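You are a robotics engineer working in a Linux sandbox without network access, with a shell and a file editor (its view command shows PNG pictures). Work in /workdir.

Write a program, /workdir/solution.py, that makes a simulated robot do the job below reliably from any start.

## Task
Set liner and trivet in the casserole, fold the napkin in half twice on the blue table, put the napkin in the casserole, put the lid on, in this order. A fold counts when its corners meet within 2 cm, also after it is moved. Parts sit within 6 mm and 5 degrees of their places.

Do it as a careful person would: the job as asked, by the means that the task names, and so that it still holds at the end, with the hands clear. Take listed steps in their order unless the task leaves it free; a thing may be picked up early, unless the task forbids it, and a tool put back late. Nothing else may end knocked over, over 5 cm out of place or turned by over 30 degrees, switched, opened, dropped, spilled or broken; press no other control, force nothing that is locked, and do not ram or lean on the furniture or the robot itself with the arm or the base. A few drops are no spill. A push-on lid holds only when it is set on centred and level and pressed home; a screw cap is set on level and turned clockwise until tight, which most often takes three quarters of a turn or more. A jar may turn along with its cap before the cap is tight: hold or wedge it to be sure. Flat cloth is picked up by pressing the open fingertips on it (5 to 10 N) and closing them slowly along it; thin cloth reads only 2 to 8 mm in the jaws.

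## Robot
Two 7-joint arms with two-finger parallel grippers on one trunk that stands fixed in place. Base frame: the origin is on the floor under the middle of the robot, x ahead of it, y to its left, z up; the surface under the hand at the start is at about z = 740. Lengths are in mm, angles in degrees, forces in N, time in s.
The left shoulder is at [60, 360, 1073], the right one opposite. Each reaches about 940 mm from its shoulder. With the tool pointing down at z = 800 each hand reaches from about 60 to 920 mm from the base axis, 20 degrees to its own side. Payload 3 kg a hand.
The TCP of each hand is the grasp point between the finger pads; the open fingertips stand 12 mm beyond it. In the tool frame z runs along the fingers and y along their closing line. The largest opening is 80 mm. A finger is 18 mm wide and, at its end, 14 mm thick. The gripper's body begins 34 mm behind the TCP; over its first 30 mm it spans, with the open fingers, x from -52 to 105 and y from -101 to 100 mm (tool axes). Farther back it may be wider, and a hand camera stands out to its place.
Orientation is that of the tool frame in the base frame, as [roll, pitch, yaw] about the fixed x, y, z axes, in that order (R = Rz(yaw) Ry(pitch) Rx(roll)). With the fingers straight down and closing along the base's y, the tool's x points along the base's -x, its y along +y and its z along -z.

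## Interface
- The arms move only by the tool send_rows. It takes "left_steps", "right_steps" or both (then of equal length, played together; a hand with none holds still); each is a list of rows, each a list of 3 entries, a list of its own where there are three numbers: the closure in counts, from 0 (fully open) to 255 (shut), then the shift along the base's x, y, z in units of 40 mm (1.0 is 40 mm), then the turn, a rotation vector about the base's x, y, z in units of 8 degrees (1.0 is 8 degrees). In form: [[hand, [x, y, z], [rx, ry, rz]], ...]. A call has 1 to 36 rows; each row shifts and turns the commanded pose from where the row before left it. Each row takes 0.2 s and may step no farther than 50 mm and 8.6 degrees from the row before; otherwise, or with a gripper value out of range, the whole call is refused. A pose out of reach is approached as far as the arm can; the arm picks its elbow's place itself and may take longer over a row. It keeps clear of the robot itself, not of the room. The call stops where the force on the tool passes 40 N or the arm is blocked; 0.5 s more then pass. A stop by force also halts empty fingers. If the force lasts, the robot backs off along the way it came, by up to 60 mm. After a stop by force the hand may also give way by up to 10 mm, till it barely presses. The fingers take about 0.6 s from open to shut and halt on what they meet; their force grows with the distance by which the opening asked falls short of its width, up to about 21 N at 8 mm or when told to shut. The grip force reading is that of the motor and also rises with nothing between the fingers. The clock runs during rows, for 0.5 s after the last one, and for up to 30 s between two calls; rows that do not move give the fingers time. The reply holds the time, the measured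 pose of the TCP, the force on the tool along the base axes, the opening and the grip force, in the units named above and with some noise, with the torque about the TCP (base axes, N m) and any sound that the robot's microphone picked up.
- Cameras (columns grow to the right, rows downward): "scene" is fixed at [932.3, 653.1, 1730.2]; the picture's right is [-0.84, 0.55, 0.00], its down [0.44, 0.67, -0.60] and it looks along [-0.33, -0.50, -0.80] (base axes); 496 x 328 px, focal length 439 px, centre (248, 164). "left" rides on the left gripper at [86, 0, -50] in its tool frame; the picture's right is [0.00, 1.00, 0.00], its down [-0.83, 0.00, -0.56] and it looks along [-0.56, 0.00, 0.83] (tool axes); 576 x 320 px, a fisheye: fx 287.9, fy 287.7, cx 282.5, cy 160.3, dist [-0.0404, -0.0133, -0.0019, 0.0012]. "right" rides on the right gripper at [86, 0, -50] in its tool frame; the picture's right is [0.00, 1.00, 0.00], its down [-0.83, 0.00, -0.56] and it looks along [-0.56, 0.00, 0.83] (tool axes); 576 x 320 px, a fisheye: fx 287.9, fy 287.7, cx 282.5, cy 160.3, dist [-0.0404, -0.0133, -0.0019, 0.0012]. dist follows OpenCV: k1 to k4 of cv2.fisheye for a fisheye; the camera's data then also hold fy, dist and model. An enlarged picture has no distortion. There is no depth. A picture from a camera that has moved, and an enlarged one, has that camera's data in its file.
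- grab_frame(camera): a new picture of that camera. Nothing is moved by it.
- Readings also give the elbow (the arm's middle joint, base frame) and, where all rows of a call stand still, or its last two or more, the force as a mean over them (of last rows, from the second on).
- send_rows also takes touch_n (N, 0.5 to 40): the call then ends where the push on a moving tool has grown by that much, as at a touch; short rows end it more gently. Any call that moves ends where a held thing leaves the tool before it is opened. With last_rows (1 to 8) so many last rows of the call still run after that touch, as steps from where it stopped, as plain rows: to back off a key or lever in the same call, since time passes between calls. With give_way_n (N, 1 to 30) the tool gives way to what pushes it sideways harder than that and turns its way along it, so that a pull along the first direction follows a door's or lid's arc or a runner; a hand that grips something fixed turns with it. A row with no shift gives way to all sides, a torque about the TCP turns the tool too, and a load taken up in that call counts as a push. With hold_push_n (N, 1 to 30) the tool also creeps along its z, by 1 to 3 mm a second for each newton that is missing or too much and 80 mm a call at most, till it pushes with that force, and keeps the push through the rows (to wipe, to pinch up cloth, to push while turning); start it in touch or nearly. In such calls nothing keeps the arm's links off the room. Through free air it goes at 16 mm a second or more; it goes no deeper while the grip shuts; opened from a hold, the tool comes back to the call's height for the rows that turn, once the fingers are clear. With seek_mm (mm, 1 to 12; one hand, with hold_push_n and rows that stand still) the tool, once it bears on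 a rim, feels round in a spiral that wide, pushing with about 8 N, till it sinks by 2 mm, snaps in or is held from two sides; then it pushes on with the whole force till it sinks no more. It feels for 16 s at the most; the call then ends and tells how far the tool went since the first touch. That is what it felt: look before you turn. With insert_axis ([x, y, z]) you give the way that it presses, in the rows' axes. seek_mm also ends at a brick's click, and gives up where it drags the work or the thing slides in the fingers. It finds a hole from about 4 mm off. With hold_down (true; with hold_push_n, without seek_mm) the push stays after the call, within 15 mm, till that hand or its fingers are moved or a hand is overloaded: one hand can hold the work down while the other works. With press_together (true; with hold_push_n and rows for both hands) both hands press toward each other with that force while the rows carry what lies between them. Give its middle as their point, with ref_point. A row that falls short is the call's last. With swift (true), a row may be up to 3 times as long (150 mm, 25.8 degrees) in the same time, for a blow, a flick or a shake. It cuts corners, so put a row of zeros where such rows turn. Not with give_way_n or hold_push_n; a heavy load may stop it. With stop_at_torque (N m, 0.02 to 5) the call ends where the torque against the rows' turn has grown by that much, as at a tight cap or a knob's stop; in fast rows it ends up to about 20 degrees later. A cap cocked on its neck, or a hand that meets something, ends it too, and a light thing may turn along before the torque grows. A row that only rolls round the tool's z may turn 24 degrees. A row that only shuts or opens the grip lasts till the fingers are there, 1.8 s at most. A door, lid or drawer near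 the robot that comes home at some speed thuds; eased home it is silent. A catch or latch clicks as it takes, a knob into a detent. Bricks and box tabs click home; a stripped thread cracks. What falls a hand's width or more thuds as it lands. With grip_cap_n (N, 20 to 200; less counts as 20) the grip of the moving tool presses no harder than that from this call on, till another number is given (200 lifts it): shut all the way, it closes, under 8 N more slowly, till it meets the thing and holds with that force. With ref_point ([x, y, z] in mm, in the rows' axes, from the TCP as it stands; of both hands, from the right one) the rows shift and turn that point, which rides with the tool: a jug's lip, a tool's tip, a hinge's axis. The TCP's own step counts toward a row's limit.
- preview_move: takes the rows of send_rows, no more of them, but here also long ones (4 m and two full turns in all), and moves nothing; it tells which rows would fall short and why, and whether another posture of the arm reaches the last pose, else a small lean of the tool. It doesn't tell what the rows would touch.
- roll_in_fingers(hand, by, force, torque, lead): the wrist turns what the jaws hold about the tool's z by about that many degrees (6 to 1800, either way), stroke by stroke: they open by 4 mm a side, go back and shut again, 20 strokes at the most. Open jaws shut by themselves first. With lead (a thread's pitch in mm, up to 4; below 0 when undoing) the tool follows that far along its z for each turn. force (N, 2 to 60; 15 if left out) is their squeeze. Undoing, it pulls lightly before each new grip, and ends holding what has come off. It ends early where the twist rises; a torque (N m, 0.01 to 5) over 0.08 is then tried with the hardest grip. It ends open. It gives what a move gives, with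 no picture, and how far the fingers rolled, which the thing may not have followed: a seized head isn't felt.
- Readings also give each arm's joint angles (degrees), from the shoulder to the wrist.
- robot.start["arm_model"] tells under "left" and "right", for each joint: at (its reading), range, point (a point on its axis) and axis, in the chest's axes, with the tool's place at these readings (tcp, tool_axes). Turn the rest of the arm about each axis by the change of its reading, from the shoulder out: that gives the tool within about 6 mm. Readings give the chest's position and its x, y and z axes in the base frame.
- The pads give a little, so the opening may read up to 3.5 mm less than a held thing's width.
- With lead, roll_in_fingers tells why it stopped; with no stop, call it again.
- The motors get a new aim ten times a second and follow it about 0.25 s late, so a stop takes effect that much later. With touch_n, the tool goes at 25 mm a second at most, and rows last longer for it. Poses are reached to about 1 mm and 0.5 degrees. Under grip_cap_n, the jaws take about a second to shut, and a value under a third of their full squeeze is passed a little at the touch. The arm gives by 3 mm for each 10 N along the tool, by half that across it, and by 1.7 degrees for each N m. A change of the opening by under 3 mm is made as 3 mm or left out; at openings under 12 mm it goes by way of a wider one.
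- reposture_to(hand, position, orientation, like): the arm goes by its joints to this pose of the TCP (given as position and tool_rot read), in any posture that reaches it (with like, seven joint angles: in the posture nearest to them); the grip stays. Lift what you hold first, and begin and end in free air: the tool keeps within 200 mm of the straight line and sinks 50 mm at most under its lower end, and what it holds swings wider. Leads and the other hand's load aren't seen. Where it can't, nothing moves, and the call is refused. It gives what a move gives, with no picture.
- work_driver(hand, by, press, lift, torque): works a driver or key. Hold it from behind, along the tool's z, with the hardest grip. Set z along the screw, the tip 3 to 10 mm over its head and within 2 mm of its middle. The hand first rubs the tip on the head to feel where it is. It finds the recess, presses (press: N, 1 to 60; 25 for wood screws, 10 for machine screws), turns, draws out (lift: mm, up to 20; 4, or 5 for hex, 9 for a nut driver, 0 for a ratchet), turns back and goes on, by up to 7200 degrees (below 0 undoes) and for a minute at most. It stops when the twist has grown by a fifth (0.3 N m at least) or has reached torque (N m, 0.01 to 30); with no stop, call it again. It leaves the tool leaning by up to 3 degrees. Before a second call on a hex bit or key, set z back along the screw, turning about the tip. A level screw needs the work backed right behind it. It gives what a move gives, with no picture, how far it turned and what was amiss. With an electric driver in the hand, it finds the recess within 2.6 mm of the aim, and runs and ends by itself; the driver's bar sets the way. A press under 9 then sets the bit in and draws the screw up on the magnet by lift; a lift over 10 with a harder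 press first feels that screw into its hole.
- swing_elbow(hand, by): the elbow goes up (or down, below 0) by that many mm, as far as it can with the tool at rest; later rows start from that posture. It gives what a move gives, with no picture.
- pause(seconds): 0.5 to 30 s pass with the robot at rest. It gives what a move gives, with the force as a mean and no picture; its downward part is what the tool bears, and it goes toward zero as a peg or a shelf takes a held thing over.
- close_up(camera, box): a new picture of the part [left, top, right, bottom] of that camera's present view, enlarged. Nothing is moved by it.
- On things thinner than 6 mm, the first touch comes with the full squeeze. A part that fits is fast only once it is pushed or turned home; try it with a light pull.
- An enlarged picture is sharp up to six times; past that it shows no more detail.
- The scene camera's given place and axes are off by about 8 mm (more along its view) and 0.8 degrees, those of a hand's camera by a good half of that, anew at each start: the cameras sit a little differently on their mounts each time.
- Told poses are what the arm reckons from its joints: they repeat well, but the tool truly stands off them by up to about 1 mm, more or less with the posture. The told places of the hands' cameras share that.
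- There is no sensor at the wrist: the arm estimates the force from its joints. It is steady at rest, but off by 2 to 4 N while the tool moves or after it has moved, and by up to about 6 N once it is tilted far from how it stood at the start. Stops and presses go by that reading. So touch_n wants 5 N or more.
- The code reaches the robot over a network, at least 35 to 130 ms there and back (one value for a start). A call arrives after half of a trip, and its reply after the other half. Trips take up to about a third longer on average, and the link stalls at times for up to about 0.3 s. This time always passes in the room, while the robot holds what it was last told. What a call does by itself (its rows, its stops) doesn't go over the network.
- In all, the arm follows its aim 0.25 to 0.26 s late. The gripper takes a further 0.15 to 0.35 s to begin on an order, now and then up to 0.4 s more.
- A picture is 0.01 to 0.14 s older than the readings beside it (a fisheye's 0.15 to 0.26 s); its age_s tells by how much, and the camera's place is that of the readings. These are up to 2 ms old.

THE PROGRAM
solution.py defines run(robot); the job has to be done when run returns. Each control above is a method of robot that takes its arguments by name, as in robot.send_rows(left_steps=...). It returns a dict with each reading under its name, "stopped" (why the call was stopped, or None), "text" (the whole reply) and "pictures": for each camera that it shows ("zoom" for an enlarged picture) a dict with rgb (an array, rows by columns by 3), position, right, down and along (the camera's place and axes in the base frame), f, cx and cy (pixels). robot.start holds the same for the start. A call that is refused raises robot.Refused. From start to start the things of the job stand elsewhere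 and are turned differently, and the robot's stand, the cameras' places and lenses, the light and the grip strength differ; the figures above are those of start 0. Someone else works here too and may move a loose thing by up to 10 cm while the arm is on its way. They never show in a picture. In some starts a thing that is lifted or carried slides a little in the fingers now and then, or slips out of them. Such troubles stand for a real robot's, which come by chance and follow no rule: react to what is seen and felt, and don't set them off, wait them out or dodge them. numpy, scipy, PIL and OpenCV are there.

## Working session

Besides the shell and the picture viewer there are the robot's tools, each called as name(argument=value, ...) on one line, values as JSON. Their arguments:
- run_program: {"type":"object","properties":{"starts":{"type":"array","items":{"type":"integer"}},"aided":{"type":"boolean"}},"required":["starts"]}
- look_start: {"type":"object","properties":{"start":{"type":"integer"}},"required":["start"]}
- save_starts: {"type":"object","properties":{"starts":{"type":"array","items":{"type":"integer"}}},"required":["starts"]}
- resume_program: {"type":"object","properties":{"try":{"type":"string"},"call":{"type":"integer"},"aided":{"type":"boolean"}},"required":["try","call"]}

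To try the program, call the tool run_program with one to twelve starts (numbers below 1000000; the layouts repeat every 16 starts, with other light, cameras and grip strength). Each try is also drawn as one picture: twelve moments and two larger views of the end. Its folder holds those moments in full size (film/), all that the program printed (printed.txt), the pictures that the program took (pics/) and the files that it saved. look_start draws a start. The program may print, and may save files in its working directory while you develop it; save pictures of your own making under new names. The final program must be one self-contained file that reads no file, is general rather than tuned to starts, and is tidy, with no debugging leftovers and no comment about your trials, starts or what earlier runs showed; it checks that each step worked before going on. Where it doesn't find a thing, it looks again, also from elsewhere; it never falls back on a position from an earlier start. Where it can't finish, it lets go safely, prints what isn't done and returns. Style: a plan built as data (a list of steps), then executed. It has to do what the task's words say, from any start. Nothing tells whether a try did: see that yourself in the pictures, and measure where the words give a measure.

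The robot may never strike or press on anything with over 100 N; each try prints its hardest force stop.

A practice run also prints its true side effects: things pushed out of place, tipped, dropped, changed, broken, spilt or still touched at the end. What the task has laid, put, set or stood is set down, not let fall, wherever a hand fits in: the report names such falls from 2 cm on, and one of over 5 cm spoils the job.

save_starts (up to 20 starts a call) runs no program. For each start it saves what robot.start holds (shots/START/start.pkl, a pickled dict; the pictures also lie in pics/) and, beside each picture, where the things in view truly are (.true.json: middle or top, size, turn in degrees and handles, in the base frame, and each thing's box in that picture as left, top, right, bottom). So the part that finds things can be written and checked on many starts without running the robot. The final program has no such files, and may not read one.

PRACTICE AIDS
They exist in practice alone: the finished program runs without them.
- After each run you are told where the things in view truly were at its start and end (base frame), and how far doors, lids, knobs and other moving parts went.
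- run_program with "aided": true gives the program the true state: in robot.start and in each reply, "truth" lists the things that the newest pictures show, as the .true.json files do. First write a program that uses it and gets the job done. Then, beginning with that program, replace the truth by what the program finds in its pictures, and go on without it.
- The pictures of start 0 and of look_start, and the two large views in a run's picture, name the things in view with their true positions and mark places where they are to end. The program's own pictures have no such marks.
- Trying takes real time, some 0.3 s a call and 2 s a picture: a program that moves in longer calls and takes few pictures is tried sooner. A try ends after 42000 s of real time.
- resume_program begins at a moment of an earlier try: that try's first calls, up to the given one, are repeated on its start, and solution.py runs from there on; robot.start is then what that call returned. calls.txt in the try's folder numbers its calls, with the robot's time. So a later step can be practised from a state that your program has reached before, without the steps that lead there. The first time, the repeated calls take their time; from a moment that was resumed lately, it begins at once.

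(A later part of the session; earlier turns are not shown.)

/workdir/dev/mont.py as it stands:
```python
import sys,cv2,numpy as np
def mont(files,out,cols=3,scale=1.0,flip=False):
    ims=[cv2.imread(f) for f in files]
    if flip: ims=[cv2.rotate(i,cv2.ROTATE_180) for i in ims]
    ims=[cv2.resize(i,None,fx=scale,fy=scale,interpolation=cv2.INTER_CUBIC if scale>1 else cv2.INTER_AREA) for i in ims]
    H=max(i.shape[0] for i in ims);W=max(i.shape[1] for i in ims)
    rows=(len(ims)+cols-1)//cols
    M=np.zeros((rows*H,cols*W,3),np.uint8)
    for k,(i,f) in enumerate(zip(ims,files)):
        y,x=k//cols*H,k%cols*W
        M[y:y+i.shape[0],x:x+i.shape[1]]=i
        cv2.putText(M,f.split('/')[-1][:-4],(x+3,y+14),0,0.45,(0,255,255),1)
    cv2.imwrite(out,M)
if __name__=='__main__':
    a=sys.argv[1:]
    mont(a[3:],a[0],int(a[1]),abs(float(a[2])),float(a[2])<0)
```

run_program(starts=[8,9,12,14,24,25,28,30,40,41,44,46], aided=true)

```text
start 8: the program crashed; ended at 0 s after 0 calls; force stops 0; side effects: none; picture: runs/023_start8/film.png
truly, at the start (base frame, mm): casserole middle [494.0, -245.0, 768.0], turned -91.0 degrees; steel liner middle [493.0, -565.0, 767.0], turned -121.0 degrees; steel trivet middle [643.0, 386.0, 750.0], turned 94.0 degrees; napkin middle [482.0, 34.0, 741.0], its own corners [[349.0, 157.0, 741.0], [363.0, -101.0, 742.0], [615.0, -90.0, 743.0], [607.0, 168.0, 742.0]], 100% lying open; blue table top [700.0, -100.0, 740.0], turned -90.0 degrees; casserole top [494.0, -245.0, 756.0], turned -91.0 degrees; casserole lid middle [822.0, 41.0, 763.0], turned 1.0 degrees
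truly, at the end (base frame, mm): casserole middle [494.0, -245.0, 768.0], turned -91.0 degrees; steel liner middle [493.0, -565.0, 767.0], turned -121.0 degrees; steel trivet middle [643.0, 386.0, 750.0], turned 94.0 degrees; napkin middle [482.0, 34.0, 741.0], its own corners [[349.0, 157.0, 741.0], [363.0, -101.0, 742.0], [615.0, -90.0, 743.0], [607.0, 168.0, 742.0]], 100% lying open; blue table top [700.0, -100.0, 740.0], turned -90.0 degrees; casserole top [494.0, -245.0, 756.0], turned -91.0 degrees; casserole lid middle [822.0, 41.0, 763.0], turned 1.0 degrees
Traceback (most recent call last):
  File "solution.py", line 568, in run
    v = dict(BASE, **variant([dict(k=k, off1=(0, 2.5)[k % 2], tilt1=20, w1=56, w=(56, 64)[k // 2 % 2], push=(10, 13)[k // 6], off=(0, 2.5, 2.5)[k % 3]) for k in range(12)]))
                     ~~~~~~~^^^^^^^^^^^^^^^^^^^^^^^^^^^^^^^^^^^^^^^^^^^^^^^^^^^^^^^^^^^^^^^^^^^^^^^^^^^^^^^^^^^^^^^^^^^^^^^^^^^^^^^^^^^^^^^^^^^^^^^^^^^^^^^^^^^^^^^^^^^^^^^^
  File "solution.py", line 227, in variant
    k = int(open(f).read()); open(f, 'w').write(str(k + 1))
ValueError: invalid literal for int() with base 10: ''

start 9: the program ran to its end; ended at 231 s after 117 calls; force stops 0; side effects: none; picture: runs/023_start9/film.png
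truly, at the start (base frame, mm): casserole middle [550.0, -176.0, 768.0], turned 177.0 degrees; steel liner middle [523.0, -487.0, 767.0], turned -179.0 degrees; steel trivet middle [671.0, 473.0, 750.0], turned 165.0 degrees; napkin middle [570.0, 138.0, 741.0], its own corners [[434.0, 258.0, 741.0], [455.0, 0.0, 743.0], [706.0, 17.0, 743.0], [692.0, 275.0, 742.0]], 100% lying open; blue table top [750.0, 0.0, 740.0], turned -90.0 degrees; casserole top [550.0, -176.0, 756.0], turned 177.0 degrees; casserole lid middle [912.0, -101.0, 763.0], turned 67.0 degrees
truly, at the end (base frame, mm): casserole middle [550.0, -176.0, 768.0], turned 177.0 degrees; steel liner middle [523.0, -487.0, 767.0], turned -179.0 degrees; steel trivet middle [671.0, 473.0, 750.0], turned 165.0 degrees; napkin middle [623.0, -175.0, 771.0], its own corners [[732.0, -233.0, 741.0], [634.0, -95.0, 740.0], [585.0, -239.0, 749.0], [581.0, -255.0, 756.0]], 39% lying open; blue table top [750.0, 0.0, 740.0], turned -90.0 degrees; casserole top [550.0, -176.0, 756.0], turned 177.0 degrees; casserole lid middle [912.0, -101.0, 763.0], turned 67.0 degrees
VARIANT 2 {'k': 2, 'off1': 0, 'tilt1': 20, 'w1': 56, 'w': 64, 'push': 10, 'off': 2.5}
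 pinched 2.2 2.2 [ 28.  26. -24. -25.] ERR1 al [-8. -2.] lat [2. 1.] top 15.0
 gathered [33. 28. 24. 24.] (3.5, 3.0)
 fold2  w79.7/79.9 S46 al[ 26 -17  -4  -4] lat[  3 -14   5   6] top26
 D22 p9 t0 L129 z756.2 regrip w5.1/8.4 S47 al[ 25 -19  -3  -3] lat[  2 -16   6   7] top26
 laid   w4.9/8.1 S58 al[ -2  14  -2 -10] lat[  6 -25  -9  28] top39
 free   w79.9/79.7 S61 al[  1  16  -1 -16] lat[  6 -25  -8  27] top35
 D30 p9 t8 L135 z757.0 regrip w3.2/1.9 S62 al[ -4  19   3 -18] lat[  6 -24  -7  25] top29
 laid   w3.2/1.9 S55 al[  6   6 -13   1] lat[  6 -24 -13  31] top40
 free   w79.7/79.4 S55 al[  7   7 -12  -3] lat[  7 -24 -13  30] top31
 D22 p5 t0 L143 z755.2 regrip w0.0/1.6 S51 al[  5   9 -11  -3] lat[  7 -22 -13  27] top32
 laid   w0.0/1.6 S173 al[  39   30 -108   39] lat[  50 -107   -9   66] top72
 in     w79.9/79.9 S169 al[  35   33 -103   34] lat[  47 -105   -4   63] top71
  centre off -69

start 12: the program ran to its end; ended at 255 s after 128 calls; force stops 2, the hardest at 40 N; side effects: none; picture: runs/023_start12/film.png
truly, at the start (base frame, mm): casserole middle [582.0, -53.0, 768.0], turned -93.0 degrees; steel liner middle [595.0, -346.0, 767.0], turned -103.0 degrees; steel trivet middle [665.0, 528.0, 750.0], turned 135.0 degrees; napkin middle [494.0, 243.0, 741.0], its own corners [[365.0, 370.0, 741.0], [371.0, 112.0, 742.0], [623.0, 115.0, 743.0], [623.0, 373.0, 742.0]], 100% lying open; blue table top [700.0, 100.0, 740.0], turned -90.0 degrees; casserole top [582.0, -53.0, 756.0], turned -93.0 degrees; casserole lid middle [894.0, 166.0, 763.0], turned 124.0 degrees
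truly, at the end (base frame, mm): casserole middle [582.0, -53.0, 768.0], turned -93.0 degrees; steel liner middle [595.0, -346.0, 767.0], turned -103.0 degrees; steel trivet middle [665.0, 528.0, 750.0], turned 135.0 degrees; napkin middle [583.0, -47.0, 752.0], its own corners [[616.0, -123.0, 750.0], [592.0, -107.0, 749.0], [588.0, -108.0, 750.0], [615.0, -124.0, 755.0]], 23% lying open; blue table top [700.0, 100.0, 740.0], turned -90.0 degrees; casserole top [582.0, -53.0, 756.0], turned -93.0 degrees; casserole lid middle [894.0, 166.0, 763.0], turned 124.0 degrees
VARIANT 4 {'k': 4, 'off1': 0, 'tilt1': 20, 'w1': 56, 'w': 56, 'push': 10, 'off': 2.5}
 pinched 2.2 2.0 [ 28.  25. -26. -26.] ERR1 al [-8. -4.] lat [1. 0.] top 19.0
   STOP t 78.7 stopped in row 3 (left hand): the force on the tool passed its limit a {'touch_n': 5}
 gathered [26. 26. 22. 21.] (2.0, 9.5)
   STOP t 90.4 stopped in row 11 (left hand): the force on the tool passed its limit  {'hold_push_n': 10}
 gathered [27. 26. 25. 25.] (3.1, 2.8)
 fold2  w80.1/80.1 S26 al[  9 -11   2   0] lat[  3 -14   5   6] top20
 D30 p5 t0 L128 z756.0 regrip w5.0/4.2 S32 al[  5 -15   5   5] lat[  2 -17   6   8] top33
 laid   w5.0/4.2 S27 al[-6  6 -1  0] lat[ -8 -13  10  11] top49
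 free   w79.8/79.8 S27 al[-3  8 -2 -2] lat[ -7 -12   9  10] top20
 D38 p5 t8 L128 z755.8 regrip w10.6/4.8 S33 al[ 2 13 -8 -7] lat[ -7 -14  10  11] top27
 laid   w10.6/4.5 S41 al[ 15  18 -16 -17] lat[ -3 -11   7   7] top42
 free   w80.1/80.1 S42 al[ 16  18 -16 -18] lat[ -3 -12   7   8] top17
 D22 p9 t0 L120 z755.7 regrip w4.8/4.5 S44 al[ 18  19 -17 -20] lat[ -3 -11   7   7] top22
 laid   w4.8/4.5 S33 al[ 17  13 -14 -15] lat[-3 -4  4  4] top55
 in     w80.1/80.1 S32 al[ 16  13 -15 -14] lat[-3 -5  3  4] top31
  centre off 1

start 14: the program ran to its end; ended at 169 s after 79 calls; force stops 0; side effects: none; picture: runs/023_start14/film.png
truly, at the start (base frame, mm): casserole middle [563.0, -42.0, 768.0], turned -86.0 degrees; steel liner middle [593.0, -367.0, 767.0], turned 60.0 degrees; steel trivet middle [511.0, 587.0, 750.0], turned 79.0 degrees; napkin middle [545.0, 233.0, 741.0], its own corners [[408.0, 352.0, 741.0], [431.0, 94.0, 742.0], [682.0, 113.0, 743.0], [666.0, 371.0, 742.0]], 100% lying open; blue table top [750.0, 100.0, 740.0], turned -90.0 degrees; casserole top [563.0, -42.0, 756.0], turned -86.0 degrees; casserole lid middle [882.0, 107.0, 763.0], turned -92.0 degrees
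truly, at the end (base frame, mm): casserole middle [563.0, -42.0, 768.0], turned -86.0 degrees; steel liner middle [593.0, -367.0, 767.0], turned 60.0 degrees; steel trivet middle [511.0, 587.0, 750.0], turned 79.0 degrees; napkin middle [539.0, 265.0, 742.0], its own corners [[671.0, 316.0, 741.0], [489.0, 136.0, 741.0], [492.0, 132.0, 743.0], [672.0, 314.0, 742.0]], 47% lying open; blue table top [750.0, 100.0, 740.0], turned -90.0 degrees; casserole top [563.0, -42.0, 756.0], turned -86.0 degrees; casserole lid middle [882.0, 107.0, 763.0], turned -92.0 degrees
VARIANT 10 {'k': 10, 'off1': 0, 'tilt1': 20, 'w1': 56, 'w': 64, 'push': 13, 'off': 2.5}
 pinched 2.0 2.0 [ 27.  26. -24. -26.] ERR1 al [-5. -3.] lat [-1. -1.] top 20.0
 gathered [30. 30. 25. 24.] (6.6, 9.4)
 gathered [32. 31. 25. 25.] (5.8, 7.0)
 gathered [29. 29. 25. 25.] (4.4, 9.2)
 gathered [33. 33. 25. 26.] (6.5, 7.0)
['  File "solution.py", line 573, in run', '  File "solution.py", line 523, in fold2'] TROUBLE no pinch

start 24: the program ran to its end; ended at 257 s after 131 calls; force stops 1, the hardest at 45 N; side effects: none; picture: runs/023_start24/film.png
truly, at the start (base frame, mm): casserole middle [494.0, -245.0, 768.0], turned -91.0 degrees; steel liner middle [493.0, -565.0, 767.0], turned -121.0 degrees; steel trivet middle [643.0, 386.0, 750.0], turned 94.0 degrees; napkin middle [482.0, 34.0, 741.0], its own corners [[349.0, 157.0, 741.0], [363.0, -101.0, 742.0], [615.0, -90.0, 743.0], [607.0, 168.0, 742.0]], 100% lying open; blue table top [700.0, -100.0, 740.0], turned -90.0 degrees; casserole top [494.0, -245.0, 756.0], turned -91.0 degrees; casserole lid middle [822.0, 41.0, 763.0], turned 1.0 degrees
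truly, at the end (base frame, mm): casserole middle [494.0, -245.0, 768.0], turned -91.0 degrees; steel liner middle [493.0, -565.0, 767.0], turned -121.0 degrees; steel trivet middle [643.0, 386.0, 750.0], turned 94.0 degrees; napkin middle [488.0, -274.0, 762.0], its own corners [[519.0, -352.0, 750.0], [497.0, -338.0, 750.0], [495.0, -329.0, 755.0], [495.0, -341.0, 752.0]], 21% lying open; blue table top [700.0, -100.0, 740.0], turned -90.0 degrees; casserole top [494.0, -245.0, 756.0], turned -91.0 degrees; casserole lid middle [822.0, 41.0, 763.0], turned 1.0 degrees
VARIANT 3 {'k': 3, 'off1': 2.5, 'tilt1': 20, 'w1': 56, 'w': 64, 'push': 10, 'off': 0}
 pinched 2.0 2.2 [ 32.  16. -21. -24.] ERR1 al [-32.  -6.] lat [-15.  -7.] top 20.0
   STOP t 73.9 stopped in row 3 (left hand): the force on the tool passed its limit a {'touch_n': 5}
 gathered [32. 23. 28. 34.] (1.8, 2.8)
 gathered [44. 27. 22. 26.] (2.2, 3.5)
 fold2  w79.5/79.8 S52 al[ 28   0 -19  -8] lat[13 -2 -9 -1] top37
 D22 p9 t8 L124 z755.9 regrip w2.8/8.0 S45 al[ 24  -4 -15  -5] lat[ 14  -3 -10   0] top41
 laid   w2.8/8.0 S20 al[  8   0 -11   3] lat[-2 -5 -3 10] top55
 free   w80.0/79.5 S20 al[  8   0 -11   3] lat[-3 -5 -2 10] top27
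 D38 p5 t0 L137 z755.8 regrip w2.5/3.0 S19 al[  6   0 -10   4] lat[-2 -5 -3  9] top34
 laid   w2.5/3.0 S21 al[  8  -4 -10   7] lat[ 0 -7 -2 10] top50
 free   w79.8/80.0 S22 al[  7  -5 -10   8] lat[ 0 -7 -2  9] top20
 D22 p5 t8 L137 z755.7 regrip w0.0/2.8 S33 al[  3  -9 -10  16] lat[-1 -9 -4 14] top24
 laid   w0.0/2.8 S35 al[ 10   6 -19   3] lat[-7  1  7 -1] top55
 in     w79.8/80.0 S34 al[ 10   5 -20   6] lat[-8 -1  6  3] top55
  centre off -3

start 25: the program ran to its end; ended at 160 s after 83 calls; force stops 0; side effects: none; picture: runs/023_start25/film.png
truly, at the start (base frame, mm): casserole middle [550.0, -176.0, 768.0], turned 177.0 degrees; steel liner middle [523.0, -487.0, 767.0], turned -179.0 degrees; steel trivet middle [671.0, 474.0, 750.0], turned 165.0 degrees; napkin middle [570.0, 138.0, 741.0], its own corners [[434.0, 258.0, 741.0], [455.0, 0.0, 743.0], [706.0, 17.0, 743.0], [692.0, 275.0, 742.0]], 100% lying open; blue table top [750.0, 0.0, 740.0], turned -90.0 degrees; casserole top [550.0, -176.0, 756.0], turned 177.0 degrees; casserole lid middle [912.0, -101.0, 763.0], turned 67.0 degrees
truly, at the end (base frame, mm): casserole middle [550.0, -176.0, 768.0], turned 177.0 degrees; steel liner middle [523.0, -487.0, 767.0], turned -179.0 degrees; steel trivet middle [671.0, 474.0, 750.0], turned 165.0 degrees; napkin middle [569.0, 154.0, 742.0], its own corners [[700.0, 197.0, 741.0], [510.0, 24.0, 741.0], [530.0, 22.0, 741.0], [704.0, 201.0, 744.0]], 48% lying open; blue table top [750.0, 0.0, 740.0], turned -90.0 degrees; casserole top [550.0, -176.0, 756.0], turned 177.0 degrees; casserole lid middle [912.0, -101.0, 763.0], turned 67.0 degrees
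VARIANT 6 {'k': 6, 'off1': 0, 'tilt1': 20, 'w1': 56, 'w': 64, 'push': 13, 'off': 0}
 pinched 2.2 2.2 [ 27.  26. -25. -25.] ERR1 al [-9. -4.] lat [2. 1.] top 15.0
 gathered [28. 28. 23. 24.] (5.3, 10.7)
 gathered [29. 27. 23. 23.] (4.0, 10.7)
 gathered [30. 28. 23. 25.] (7.5, 10.7)
 gathered [34. 27. 24. 26.] (7.3, 3.5)
['  File "solution.py", line 573, in run', '  File "solution.py", line 523, in fold2'] TROUBLE no pinch

start 28: the program ran to its end; ended at 240 s after 117 calls; force stops 1, the hardest at 48 N; side effects: none; picture: runs/023_start28/film.png
truly, at the start (base frame, mm): casserole middle [582.0, -53.0, 768.0], turned -93.0 degrees; steel liner middle [595.0, -346.0, 767.0], turned -103.0 degrees; steel trivet middle [665.0, 528.0, 750.0], turned 135.0 degrees; napkin middle [494.0, 243.0, 741.0], its own corners [[365.0, 370.0, 741.0], [371.0, 111.0, 742.0], [623.0, 115.0, 743.0], [623.0, 373.0, 742.0]], 100% lying open; blue table top [700.0, 100.0, 740.0], turned -90.0 degrees; casserole top [582.0, -53.0, 756.0], turned -93.0 degrees; casserole lid middle [894.0, 166.0, 763.0], turned 124.0 degrees
truly, at the end (base frame, mm): casserole middle [582.0, -53.0, 768.0], turned -93.0 degrees; steel liner middle [595.0, -346.0, 767.0], turned -103.0 degrees; steel trivet middle [665.0, 528.0, 750.0], turned 135.0 degrees; napkin middle [582.0, -90.0, 763.0], its own corners [[600.0, -165.0, 749.0], [578.0, -130.0, 749.0], [560.0, -150.0, 749.0], [600.0, -148.0, 767.0]], 19% lying open; blue table top [700.0, 100.0, 740.0], turned -90.0 degrees; casserole top [582.0, -53.0, 756.0], turned -93.0 degrees; casserole lid middle [894.0, 166.0, 763.0], turned 124.0 degrees
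VARIANT 7 {'k': 7, 'off1': 2.5, 'tilt1': 20, 'w1': 56, 'w': 64, 'push': 13, 'off': 2.5}
   STOP t 30.9 stopped in row 3 (left hand): the force on the tool passed its limit a {'touch_n': 5}
 pinched 2.1 8.8 [ 39.  13. -20. -28.] ERR1 al [ 3. -6.] lat [ -4. -11.] top 21.0
 gathered [30. 30. 26. 25.] (6.5, 6.5)
 fold2  w80.0/80.0 S32 al[-4 -9 -1 14] lat[-11  -7   4  14] top26
 D30 p9 t8 L125 z755.5 regrip w9.3/3.1 S49 al[-11 -17   6  23] lat[-14 -11   9  17] top31
 laid   w9.3/3.1 S33 al[ 11   0 -14   3] lat[-12  -7   7  13] top47
 free   w80.0/79.5 S34 al[ 11   1 -14   2] lat[-13  -7   7  13] top27
 D22 p5 t0 L114 z755.8 regrip w0.0/5.0 S35 al[ 11   5 -18   2] lat[-12  -8   6  15] top26
 laid   w0.0/5.0 S26 al[ 14  -6 -10   2] lat[ 4 -1  5 -8] top42
 free   w80.0/80.0 S48 al[ 24   6 -23  -6] lat[ 1 -5  0  3] top29
 D30 p5 t8 L128 z755.4 regrip w0.0/4.2 S56 al[ 26   8 -27  -7] lat[-5 -6  5  6] top25
 laid   w0.0/4.2 S58 al[ 23   9 -14 -18] lat[ 12  -9  15 -19] top63
 in     w79.6/80.0 S44 al[ 23  12 -20 -15] lat[  9 -15  11  -5] top55
  centre off -11

start 30: the program ran to its end; ended at 261 s after 128 calls; force stops 0; side effects: none; picture: runs/023_start30/film.png
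truly, at the start (base frame, mm): casserole middle [563.0, -42.0, 768.0], turned -86.0 degrees; steel liner middle [593.0, -367.0, 767.0], turned 60.0 degrees; steel trivet middle [511.0, 587.0, 750.0], turned 79.0 degrees; napkin middle [545.0, 233.0, 741.0], its own corners [[408.0, 352.0, 741.0], [431.0, 94.0, 742.0], [682.0, 113.0, 743.0], [666.0, 371.0, 742.0]], 100% lying open; blue table top [750.0, 100.0, 740.0], turned -90.0 degrees; casserole top [563.0, -42.0, 756.0], turned -86.0 degrees; casserole lid middle [882.0, 107.0, 763.0], turned -92.0 degrees
truly, at the end (base frame, mm): casserole middle [563.0, -42.0, 768.0], turned -86.0 degrees; steel liner middle [593.0, -367.0, 767.0], turned 60.0 degrees; steel trivet middle [511.0, 587.0, 750.0], turned 79.0 degrees; napkin middle [561.0, -44.0, 753.0], its own corners [[612.0, -118.0, 749.0], [610.0, -120.0, 749.0], [580.0, -111.0, 749.0], [579.0, -123.0, 756.0]], 27% lying open; blue table top [750.0, 100.0, 740.0], turned -90.0 degrees; casserole top [563.0, -42.0, 756.0], turned -86.0 degrees; casserole lid middle [882.0, 107.0, 763.0], turned -92.0 degrees
VARIANT 9 {'k': 9, 'off1': 2.5, 'tilt1': 20, 'w1': 56, 'w': 56, 'push': 13, 'off': 0}
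 pinched 2.2 7.3 [ 30.  17. -22. -24.] ERR1 al [ 8. -5.] lat [-8. -9.] top 21.0
 gathered [25. 21. 18. 20.] (5.0, 9.0)
 gathered [30. 21. 18. 23.] (4.8, 2.8)
 fold2  w79.8/79.5 S27 al[ 15  -5 -12   2] lat[ 4 -8 -1  5] top25
 D38 p5 t8 L140 z756.9 regrip w5.3/2.5 S29 al[  5  -9 -10  14] lat[ 4 -9 -4  9] top40
 laid   w2.8/2.5 S21 al[ 1 -5 -7 11] lat[-1 -4 -2  7] top52
 free   w79.8/79.5 S22 al[ 1 -6 -7 12] lat[-1 -5 -2  8] top26
 D22 p9 t0 L128 z755.4 regrip w2.5/2.8 S28 al[-1 -7 -8 16] lat[-1 -5 -4 10] top24
 laid   w2.5/2.8 S36 al[ 13 -15 -15  17] lat[-7 -6  0 12] top41
 free   w79.8/80.1 S36 al[ 13 -14 -15  16] lat[-7 -6  0 13] top25
 D30 p9 t8 L128 z755.8 regrip w7.8/2.8 S35 al[ 13 -14 -15  16] lat[-6 -5 -1 12] top27
 laid   w7.6/2.8 S34 al[ 16 -15 -16  14] lat[-1 -3 -5  9] top58
 in     w80.1/79.5 S34 al[ 17 -15 -16  14] lat[-2 -3 -5 10] top34
  centre off 1

start 40: the program ran to its end; ended at 185 s after 94 calls; force stops 0; side effects: none; picture: runs/023_start40/film.png
truly, at the start (base frame, mm): casserole middle [494.0, -245.0, 768.0], turned -91.0 degrees; steel liner middle [493.0, -565.0, 767.0], turned -121.0 degrees; steel trivet middle [643.0, 386.0, 750.0], turned 94.0 degrees; napkin middle [482.0, 34.0, 741.0], its own corners [[349.0, 157.0, 741.0], [363.0, -101.0, 742.0], [615.0, -90.0, 743.0], [607.0, 168.0, 742.0]], 100% lying open; blue table top [700.0, -100.0, 740.0], turned -90.0 degrees; casserole top [494.0, -245.0, 756.0], turned -91.0 degrees; casserole lid middle [822.0, 41.0, 763.0], turned 1.0 degrees
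truly, at the end (base frame, mm): casserole middle [494.0, -245.0, 768.0], turned -91.0 degrees; steel liner middle [493.0, -565.0, 767.0], turned -121.0 degrees; steel trivet middle [643.0, 386.0, 750.0], turned 94.0 degrees; napkin middle [500.0, 95.0, 749.0], its own corners [[559.0, 42.0, 750.0], [553.0, 62.0, 746.0], [522.0, 10.0, 742.0], [543.0, 32.0, 747.0]], 26% lying open; blue table top [700.0, -100.0, 740.0], turned -90.0 degrees; casserole top [494.0, -245.0, 756.0], turned -91.0 degrees; casserole lid middle [822.0, 41.0, 763.0], turned 1.0 degrees
VARIANT 5 {'k': 5, 'off1': 2.5, 'tilt1': 20, 'w1': 56, 'w': 56, 'push': 10, 'off': 2.5}
 pinched 1.9 2.2 [ 39.  15. -23. -25.] ERR1 al [-46.  -9.] lat [-15. -12.] top 17.0
 gathered [36. 24. 25. 25.] (1.6, 5.4)
 gathered [31. 26. 15. 22.] (2.2, 3.0)
 fold2  w79.7/79.9 S64 al[ 26   2 -20  -8] lat[ 33 -19 -11  -2] top33
 D30 p5 t8 L129 z756.5 regrip w2.7/7.0 S57 al[ 27  -4 -19  -5] lat[ 26 -22  -6   1] top34
 laid   w2.7/6.8 S59 al[ 16  -4 -13   1] lat[ 29 -27  -8   6] top46
 free   w79.9/79.9 S61 al[ 17  -4 -14   0] lat[ 30 -27  -8   5] top27
['  File "solution.py", line 576, in run', '  File "solution.py", line 542, in regrip'] TROUBLE a hand cannot get to its pose

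start 41: the program ran to its end; ended at 267 s after 133 calls; force stops 0; side effects: none; picture: runs/023_start41/film.png
truly, at the start (base frame, mm): casserole middle [550.0, -176.0, 768.0], turned 177.0 degrees; steel liner middle [523.0, -487.0, 767.0], turned -179.0 degrees; steel trivet middle [671.0, 473.0, 750.0], turned 165.0 degrees; napkin middle [570.0, 138.0, 741.0], its own corners [[434.0, 258.0, 741.0], [455.0, 0.0, 743.0], [706.0, 17.0, 743.0], [692.0, 275.0, 742.0]], 100% lying open; blue table top [750.0, 0.0, 740.0], turned -90.0 degrees; casserole top [550.0, -176.0, 756.0], turned 177.0 degrees; casserole lid middle [912.0, -101.0, 763.0], turned 67.0 degrees
truly, at the end (base frame, mm): casserole middle [550.0, -176.0, 768.0], turned 177.0 degrees; steel liner middle [523.0, -487.0, 767.0], turned -179.0 degrees; steel trivet middle [671.0, 473.0, 750.0], turned 165.0 degrees; napkin middle [546.0, -178.0, 753.0], its own corners [[584.0, -243.0, 764.0], [592.0, -238.0, 762.0], [556.0, -246.0, 749.0], [540.0, -249.0, 754.0]], 26% lying open; blue table top [750.0, 0.0, 740.0], turned -90.0 degrees; casserole top [550.0, -176.0, 756.0], turned 177.0 degrees; casserole lid middle [912.0, -101.0, 763.0], turned 67.0 degrees
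VARIANT 1 {'k': 1, 'off1': 2.5, 'tilt1': 20, 'w1': 56, 'w': 56, 'push': 10, 'off': 2.5}
 pinched 2.0 1.9 [ 34.  17. -18. -32.] ERR1 al [-23. -24.] lat [-37. -14.] top 32.0
 gathered [31. 30. 23. 29.] (2.0, 2.4)
 gathered [27. 27. 23. 33.] (2.2, 3.1)
 fold2  w80.1/79.7 S39 al[-13  15 -13  11] lat[ 11 -16  -4   9] top19
 D22 p5 t8 L128 z755.2 regrip w2.4/2.2 S39 al[-16  12 -13  17] lat[ 14 -14  -7   7] top28
 laid   w2.4/2.2 S48 al[ 19  -5 -19   5] lat[ 12 -16  -4   7] top39
 free   w79.7/80.1 S49 al[ 20  -5 -20   5] lat[ 12 -15  -4   7] top36
 D30 p9 t0 L128 z755.2 regrip w2.4/7.7 S58 al[ 23  -5 -19   2] lat[ 15 -12  -8   5] top33
 laid   w2.4/2.2 S69 al[ 35  -7 -31   3] lat[ 11 -12  -9  10] top41
 free   w80.1/80.1 S69 al[ 35  -6 -30   1] lat[ 11 -13 -10  11] top32
 D38 p9 t8 L130 z757.2 regrip w2.6/3.6 S60 al[ 28 -13 -29  14] lat[  8 -16  -6  14] top26
 laid   w2.2/3.4 S48 al[ 11 -20 -15  23] lat[  8 -11  -4   8] top57
 in     w80.1/80.1 S54 al[ 11 -21 -15  25] lat[  6 -13  -6  13] top30
  centre off 3

start 44: the program ran to its end; ended at 159 s after 79 calls; force stops 2, the hardest at 45 N; side effects: none; picture: runs/023_start44/film.png
truly, at the start (base frame, mm): casserole middle [582.0, -53.0, 768.0], turned -93.0 degrees; steel liner middle [595.0, -346.0, 767.0], turned -103.0 degrees; steel trivet middle [665.0, 528.0, 750.0], turned 135.0 degrees; napkin middle [494.0, 243.0, 741.0], its own corners [[365.0, 370.0, 741.0], [371.0, 111.0, 742.0], [623.0, 115.0, 743.0], [623.0, 373.0, 742.0]], 100% lying open; blue table top [700.0, 100.0, 740.0], turned -90.0 degrees; casserole top [582.0, -53.0, 756.0], turned -93.0 degrees; casserole lid middle [894.0, 166.0, 763.0], turned 124.0 degrees
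truly, at the end (base frame, mm): casserole middle [582.0, -53.0, 768.0], turned -93.0 degrees; steel liner middle [595.0, -346.0, 767.0], turned -103.0 degrees; steel trivet middle [665.0, 528.0, 750.0], turned 135.0 degrees; napkin middle [519.0, 265.0, 743.0], its own corners [[653.0, 311.0, 741.0], [445.0, 184.0, 741.0], [473.0, 138.0, 741.0], [649.0, 293.0, 741.0]], 48% lying open; casserole lid middle [894.0, 166.0, 763.0], turned 124.0 degrees
VARIANT 0 {'k': 0, 'off1': 0, 'tilt1': 20, 'w1': 56, 'w': 56, 'push': 10, 'off': 0}
 pinched 2.3 2.3 [ 28.  27. -25. -26.] ERR1 al [-42. -10.] lat [-11.  -6.] top 20.0
   STOP t 80.5 stopped in row 3 (left hand): the force on the tool passed its limit a {'touch_n': 5}
 gathered [35. 31. 18. 27.] (1.3, 10.1)
 gathered [33. 25. 17. 23.] (1.3, 8.7)
   STOP t 112.0 stopped in row 1 (left hand): the force on the tool passed its limit a {'hold_push_n': 10}
 gathered [23. 21. 13. 12.] (4.2, 8.0)
 gathered [25. 25. 23. 21.] (2.1, 7.6)
['  File "solution.py", line 573, in run', '  File "solution.py", line 523, in fold2'] TROUBLE no pinch

start 46: the program ran to its end; ended at 260 s after 128 calls; force stops 0; side effects: none; picture: runs/023_start46/film.png
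truly, at the start (base frame, mm): casserole middle [563.0, -42.0, 768.0], turned -86.0 degrees; steel liner middle [593.0, -367.0, 767.0], turned 60.0 degrees; steel trivet middle [511.0, 587.0, 750.0], turned 79.0 degrees; napkin middle [545.0, 233.0, 741.0], its own corners [[408.0, 352.0, 741.0], [431.0, 94.0, 742.0], [682.0, 113.0, 743.0], [666.0, 371.0, 742.0]], 100% lying open; blue table top [750.0, 100.0, 740.0], turned -90.0 degrees; casserole top [563.0, -42.0, 756.0], turned -86.0 degrees; casserole lid middle [882.0, 107.0, 763.0], turned -92.0 degrees
truly, at the end (base frame, mm): casserole middle [563.0, -42.0, 768.0], turned -86.0 degrees; steel liner middle [593.0, -367.0, 767.0], turned 60.0 degrees; steel trivet middle [511.0, 587.0, 750.0], turned 79.0 degrees; napkin middle [561.0, -36.0, 752.0], its own corners [[605.0, -110.0, 758.0], [602.0, -106.0, 749.0], [600.0, -109.0, 749.0], [572.0, -127.0, 753.0]], 28% lying open; blue table top [750.0, 100.0, 740.0], turned -90.0 degrees; casserole top [563.0, -42.0, 756.0], turned -86.0 degrees; casserole lid middle [882.0, 107.0, 763.0], turned -92.0 degrees
VARIANT 8 {'k': 8, 'off1': 0, 'tilt1': 20, 'w1': 56, 'w': 56, 'push': 13, 'off': 2.5}
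 pinched 2.2 2.0 [ 28.  26. -22. -25.] ERR1 al [-8. -3.] lat [-1.  0.] top 18.0
 gathered [25. 25. 23. 23.] (7.0, 9.5)
 gathered [30. 30. 25. 26.] (6.2, 4.0)
 fold2  w79.8/80.0 S24 al[ 10   3 -12  -1] lat[ -4 -10   0  14] top32
 D38 p5 t0 L125 z754.6 regrip w3.0/3.5 S28 al[  7   0 -10   4] lat[ -5 -12   1  16] top41
 laid   w3.0/3.5 S34 al[ 2  1 -8  5] lat[-11 -13   4  20] top59
 free   w80.0/80.0 S35 al[ 3  0 -8  4] lat[-12 -14   5  21] top32
 D22 p5 t8 L118 z755.6 regrip w3.0/3.5 S31 al[ 0 -2 -8  9] lat[ -9 -11   2  18] top36
 laid   w3.0/3.2 S34 al[ 1 -2 -8  9] lat[ -8 -12   1  20] top52
 free   w80.0/80.0 S34 al[ 1 -2 -7  8] lat[ -9 -13   1  20] top29
 D30 p9 t0 L136 z754.3 regrip w5.2/2.5 S33 al[-1 -3 -5  9] lat[ -8 -12   2  18] top27
 laid   w3.0/2.5 S39 al[ -4  -5 -10  20] lat[-6 -9 -4 19] top62
 in     w79.8/80.0 S37 al[-4 -5 -9 17] lat[-5 -9 -6 20] top32
  centre off 4
```

```bash
cd /workdir; ls runs/023_start14/pics | grep png | tr '\n' ' '; echo; ls runs/023_start44/pics | grep png | tr '\n' ' '; echo; ls runs/023_start40/pics | grep png | tr '\n' ' '; ls runs/*/pics | grep -i zoom | head
```

```text
000_left.png 000_right.png 000_scene.png 001_scene.png 006_left.png 017_left.png 029_left.png 030_right.png 042_left.png 053_left.png 054_right.png 059_right.png 067_left.png 068_right.png 073_right.png 081_left.png 082_right.png 087_right.png 094_left.png 095_right.png 099_right.png 
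000_left.png 000_right.png 000_scene.png 001_scene.png 006_left.png 017_left.png 029_left.png 030_right.png 042_left.png 053_left.png 054_right.png 059_right.png 067_left.png 068_right.png 072_right.png 080_left.png 081_right.png 085_right.png 093_left.png 094_right.png 098_right.png 
000_left.png 000_right.png 000_scene.png 001_scene.png 006_left.png 017_left.png 029_left.png 030_right.png 042_left.png 053_left.png 054_right.png 059_right.png 067_left.png 068_right.png 081_left.png 082_left.png 093_left.png 098_left.png 107_left.png 108_left.png 001_zoom.json
001_zoom.png
002_zoom.json
002_zoom.png
003_zoom.json
003_zoom.png
004_zoom.json
004_zoom.png
007_zoom.json
007_zoom.png
```

```bash
cd /workdir; a=runs/023_start14/pics; b=runs/023_start44/pics; c=runs/023_start40/pics; python3 dev/mont.py dev/m.png 3 1 $a/029_left.png $a/030_right.png $a/042_left.png $a/053_left.png $a/054_right.png $a/059_right.png $b/029_left.png $b/030_right.png $b/042_left.png $c/029_left.png $c/030_right.png $c/042_left.png
```

```text
(no output)
```

View /workdir/dev/m.png

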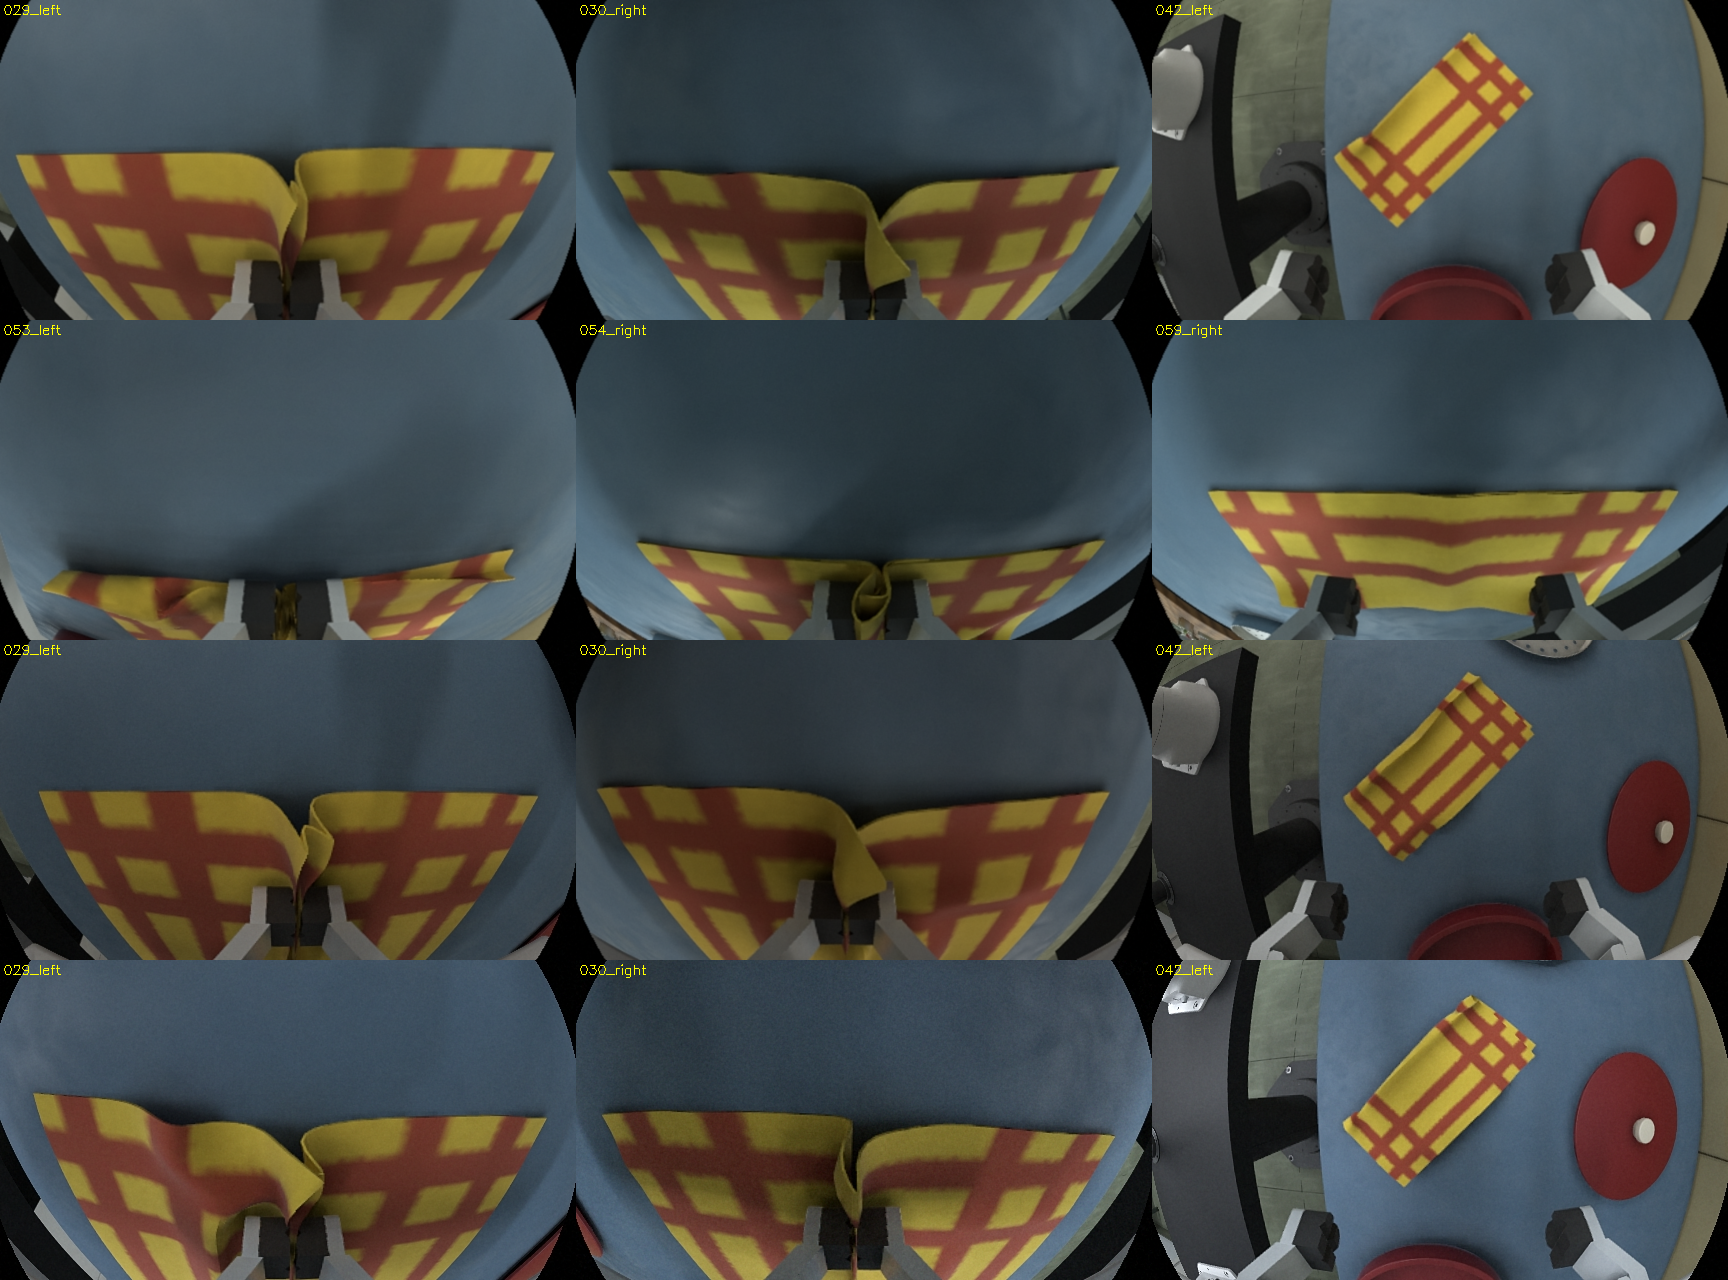

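```bash
cd /workdir; cat > /tmp/v.py <<'E'
import cv2,numpy as np
fs=[('023_start14/pics/029_left',(190,120)),('023_start14/pics/030_right',(200,150)),('023_start14/pics/054_right',(200,180)),('023_start44/pics/029_left',(200,130)),('023_start44/pics/030_right',(180,130)),('023_start40/pics/029_left',(170,130))]
o=[]
for f,(x,y) in fs:
    im=cv2.imread('runs/'+f+'.png')[y:y+140,x:x+190]
    im=np.clip(im*1.6,0,255).astype(np.uint8)
    o.append(cv2.resize(im,None,fx=3.3,fy=3.3,interpolation=cv2.INTER_CUBIC))
cv2.imwrite('dev/m.png',np.vstack([np.hstack(o[:3]),np.hstack(o[3:])]))
E
python3 /tmp/v.py; ls runs/*/pics/*zoom.png | cut -d/ -f2 | uniq -c; grep -h -B1 "ERR1" runs/0{09,10,12,13,19,21,22}*/printed.txt | grep -E "ERR1|pinched" | cut -c1-130 | head -70
```

```text
      5 002_start0
      3 003_start0
ERR1 [ 1.  0. -3.] [4. 1. 0.]
ERR1 [ 2.  0. -3.] [4. 1. 0.]
ERR1 [ 2. -1. -3.] [3. 1. 0.]
ERR1 [ 2.  0. -3.] [ 2.  0. -1.]
ERR1 [ 1. -1. -3.] [4. 1. 0.]
ERR1 [ 2. -1. -3.] [ 2. -1. -1.]
ERR1 [ 1. -3. -3.] [ 2. -3. -1.]
ERR1 [ 1. -2. -3.] [ 2. -3. -1.]
ERR1 [ 1.  0. -3.] [ 3. -2.  0.]
ERR1 [ 1. -1. -3.] [ 3. -2.  0.]
ERR1 [ 2.  1. -3.] [ 4. -2.  0.]
 pinched 753.55 1.7 1.7
ERR1 [ 4. -3.  2.] [ 3. -3.  1.]
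 pinched 753.0999999999999 1.7 1.9
ERR1 [-8.  1.  3.] [-1. -8.  1.]
 pinched 753.45 1.8 2.0
ERR1 [-15.   2.   3.] [ -2. -12.   2.]
 pinched 753.35 1.8 1.8
ERR1 [ 4. -5.  2.] [ 3. -4.  2.]
 pinched 753.0 1.8 8.8
ERR1 [ 12. -49.   0.] [ 1. -8.  1.]
 pinched 753.4000000000001 1.7 1.7
ERR1 [ 2. -3.  2.] [ 2. -5.  2.]
 pinched 753.5 1.9 1.9
ERR1 [ 3. -5.  2.] [ 3. -4.  2.]
 pinched 753.6 1.9 1.9
ERR1 [ 4. -4.  2.] [ 3. -3.  2.]
 pinched 2.5 2.0 [ 25.  26. -26. -26.] ERR1 al [-1. -6.] lat [-4. -3.]
 pinched 2.0 1.9 [ 28.  17. -25. -25.] ERR1 al [ 8. -8.] lat [-10.  -8.]
 pinched 1.8 1.8 [ 17.  15. -13. -13.] ERR1 al [ -5. -11.] lat [-4. -4.]
 pinched 1.8 1.8 [ 13.  16. -13. -14.] ERR1 al [-6. -6.] lat [-1. -2.]
 pinched 1.8 2.1 [ 15.  18. -26. -10.] ERR1 al [-4. -7.] lat [-3. -3.]
 pinched 1.7 1.7 [ 36.  13. -14. -13.] ERR1 al [ -2. -19.] lat [-11. -11.]
 pinched 2.2 2.2 [ 27.  26. -26. -26.] ERR1 al [-8. -5.] lat [-1. -1.]
 pinched 2.0 1.9 [ 28.  16. -26. -26.] ERR1 al [-10.  -4.] lat [0. 1.]
 pinched 2.3 2.1 [ 27.  26. -26. -26.] ERR1 al [-11.  -4.] lat [1. 4.]
 pinched 1.8 1.8 [ 16.  13. -14. -13.] ERR1 al [-1. -8.] lat [-3. -4.]
 pinched 2.0 2.4 [ 27.  27. -26. -25.] ERR1 al [-6. -4.] lat [ 0. -1.]
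 pinched 1.9 2.2 [ 15.  12. -13. -14.] ERR1 al [-5. -4.] lat [ 1. -1.]
```

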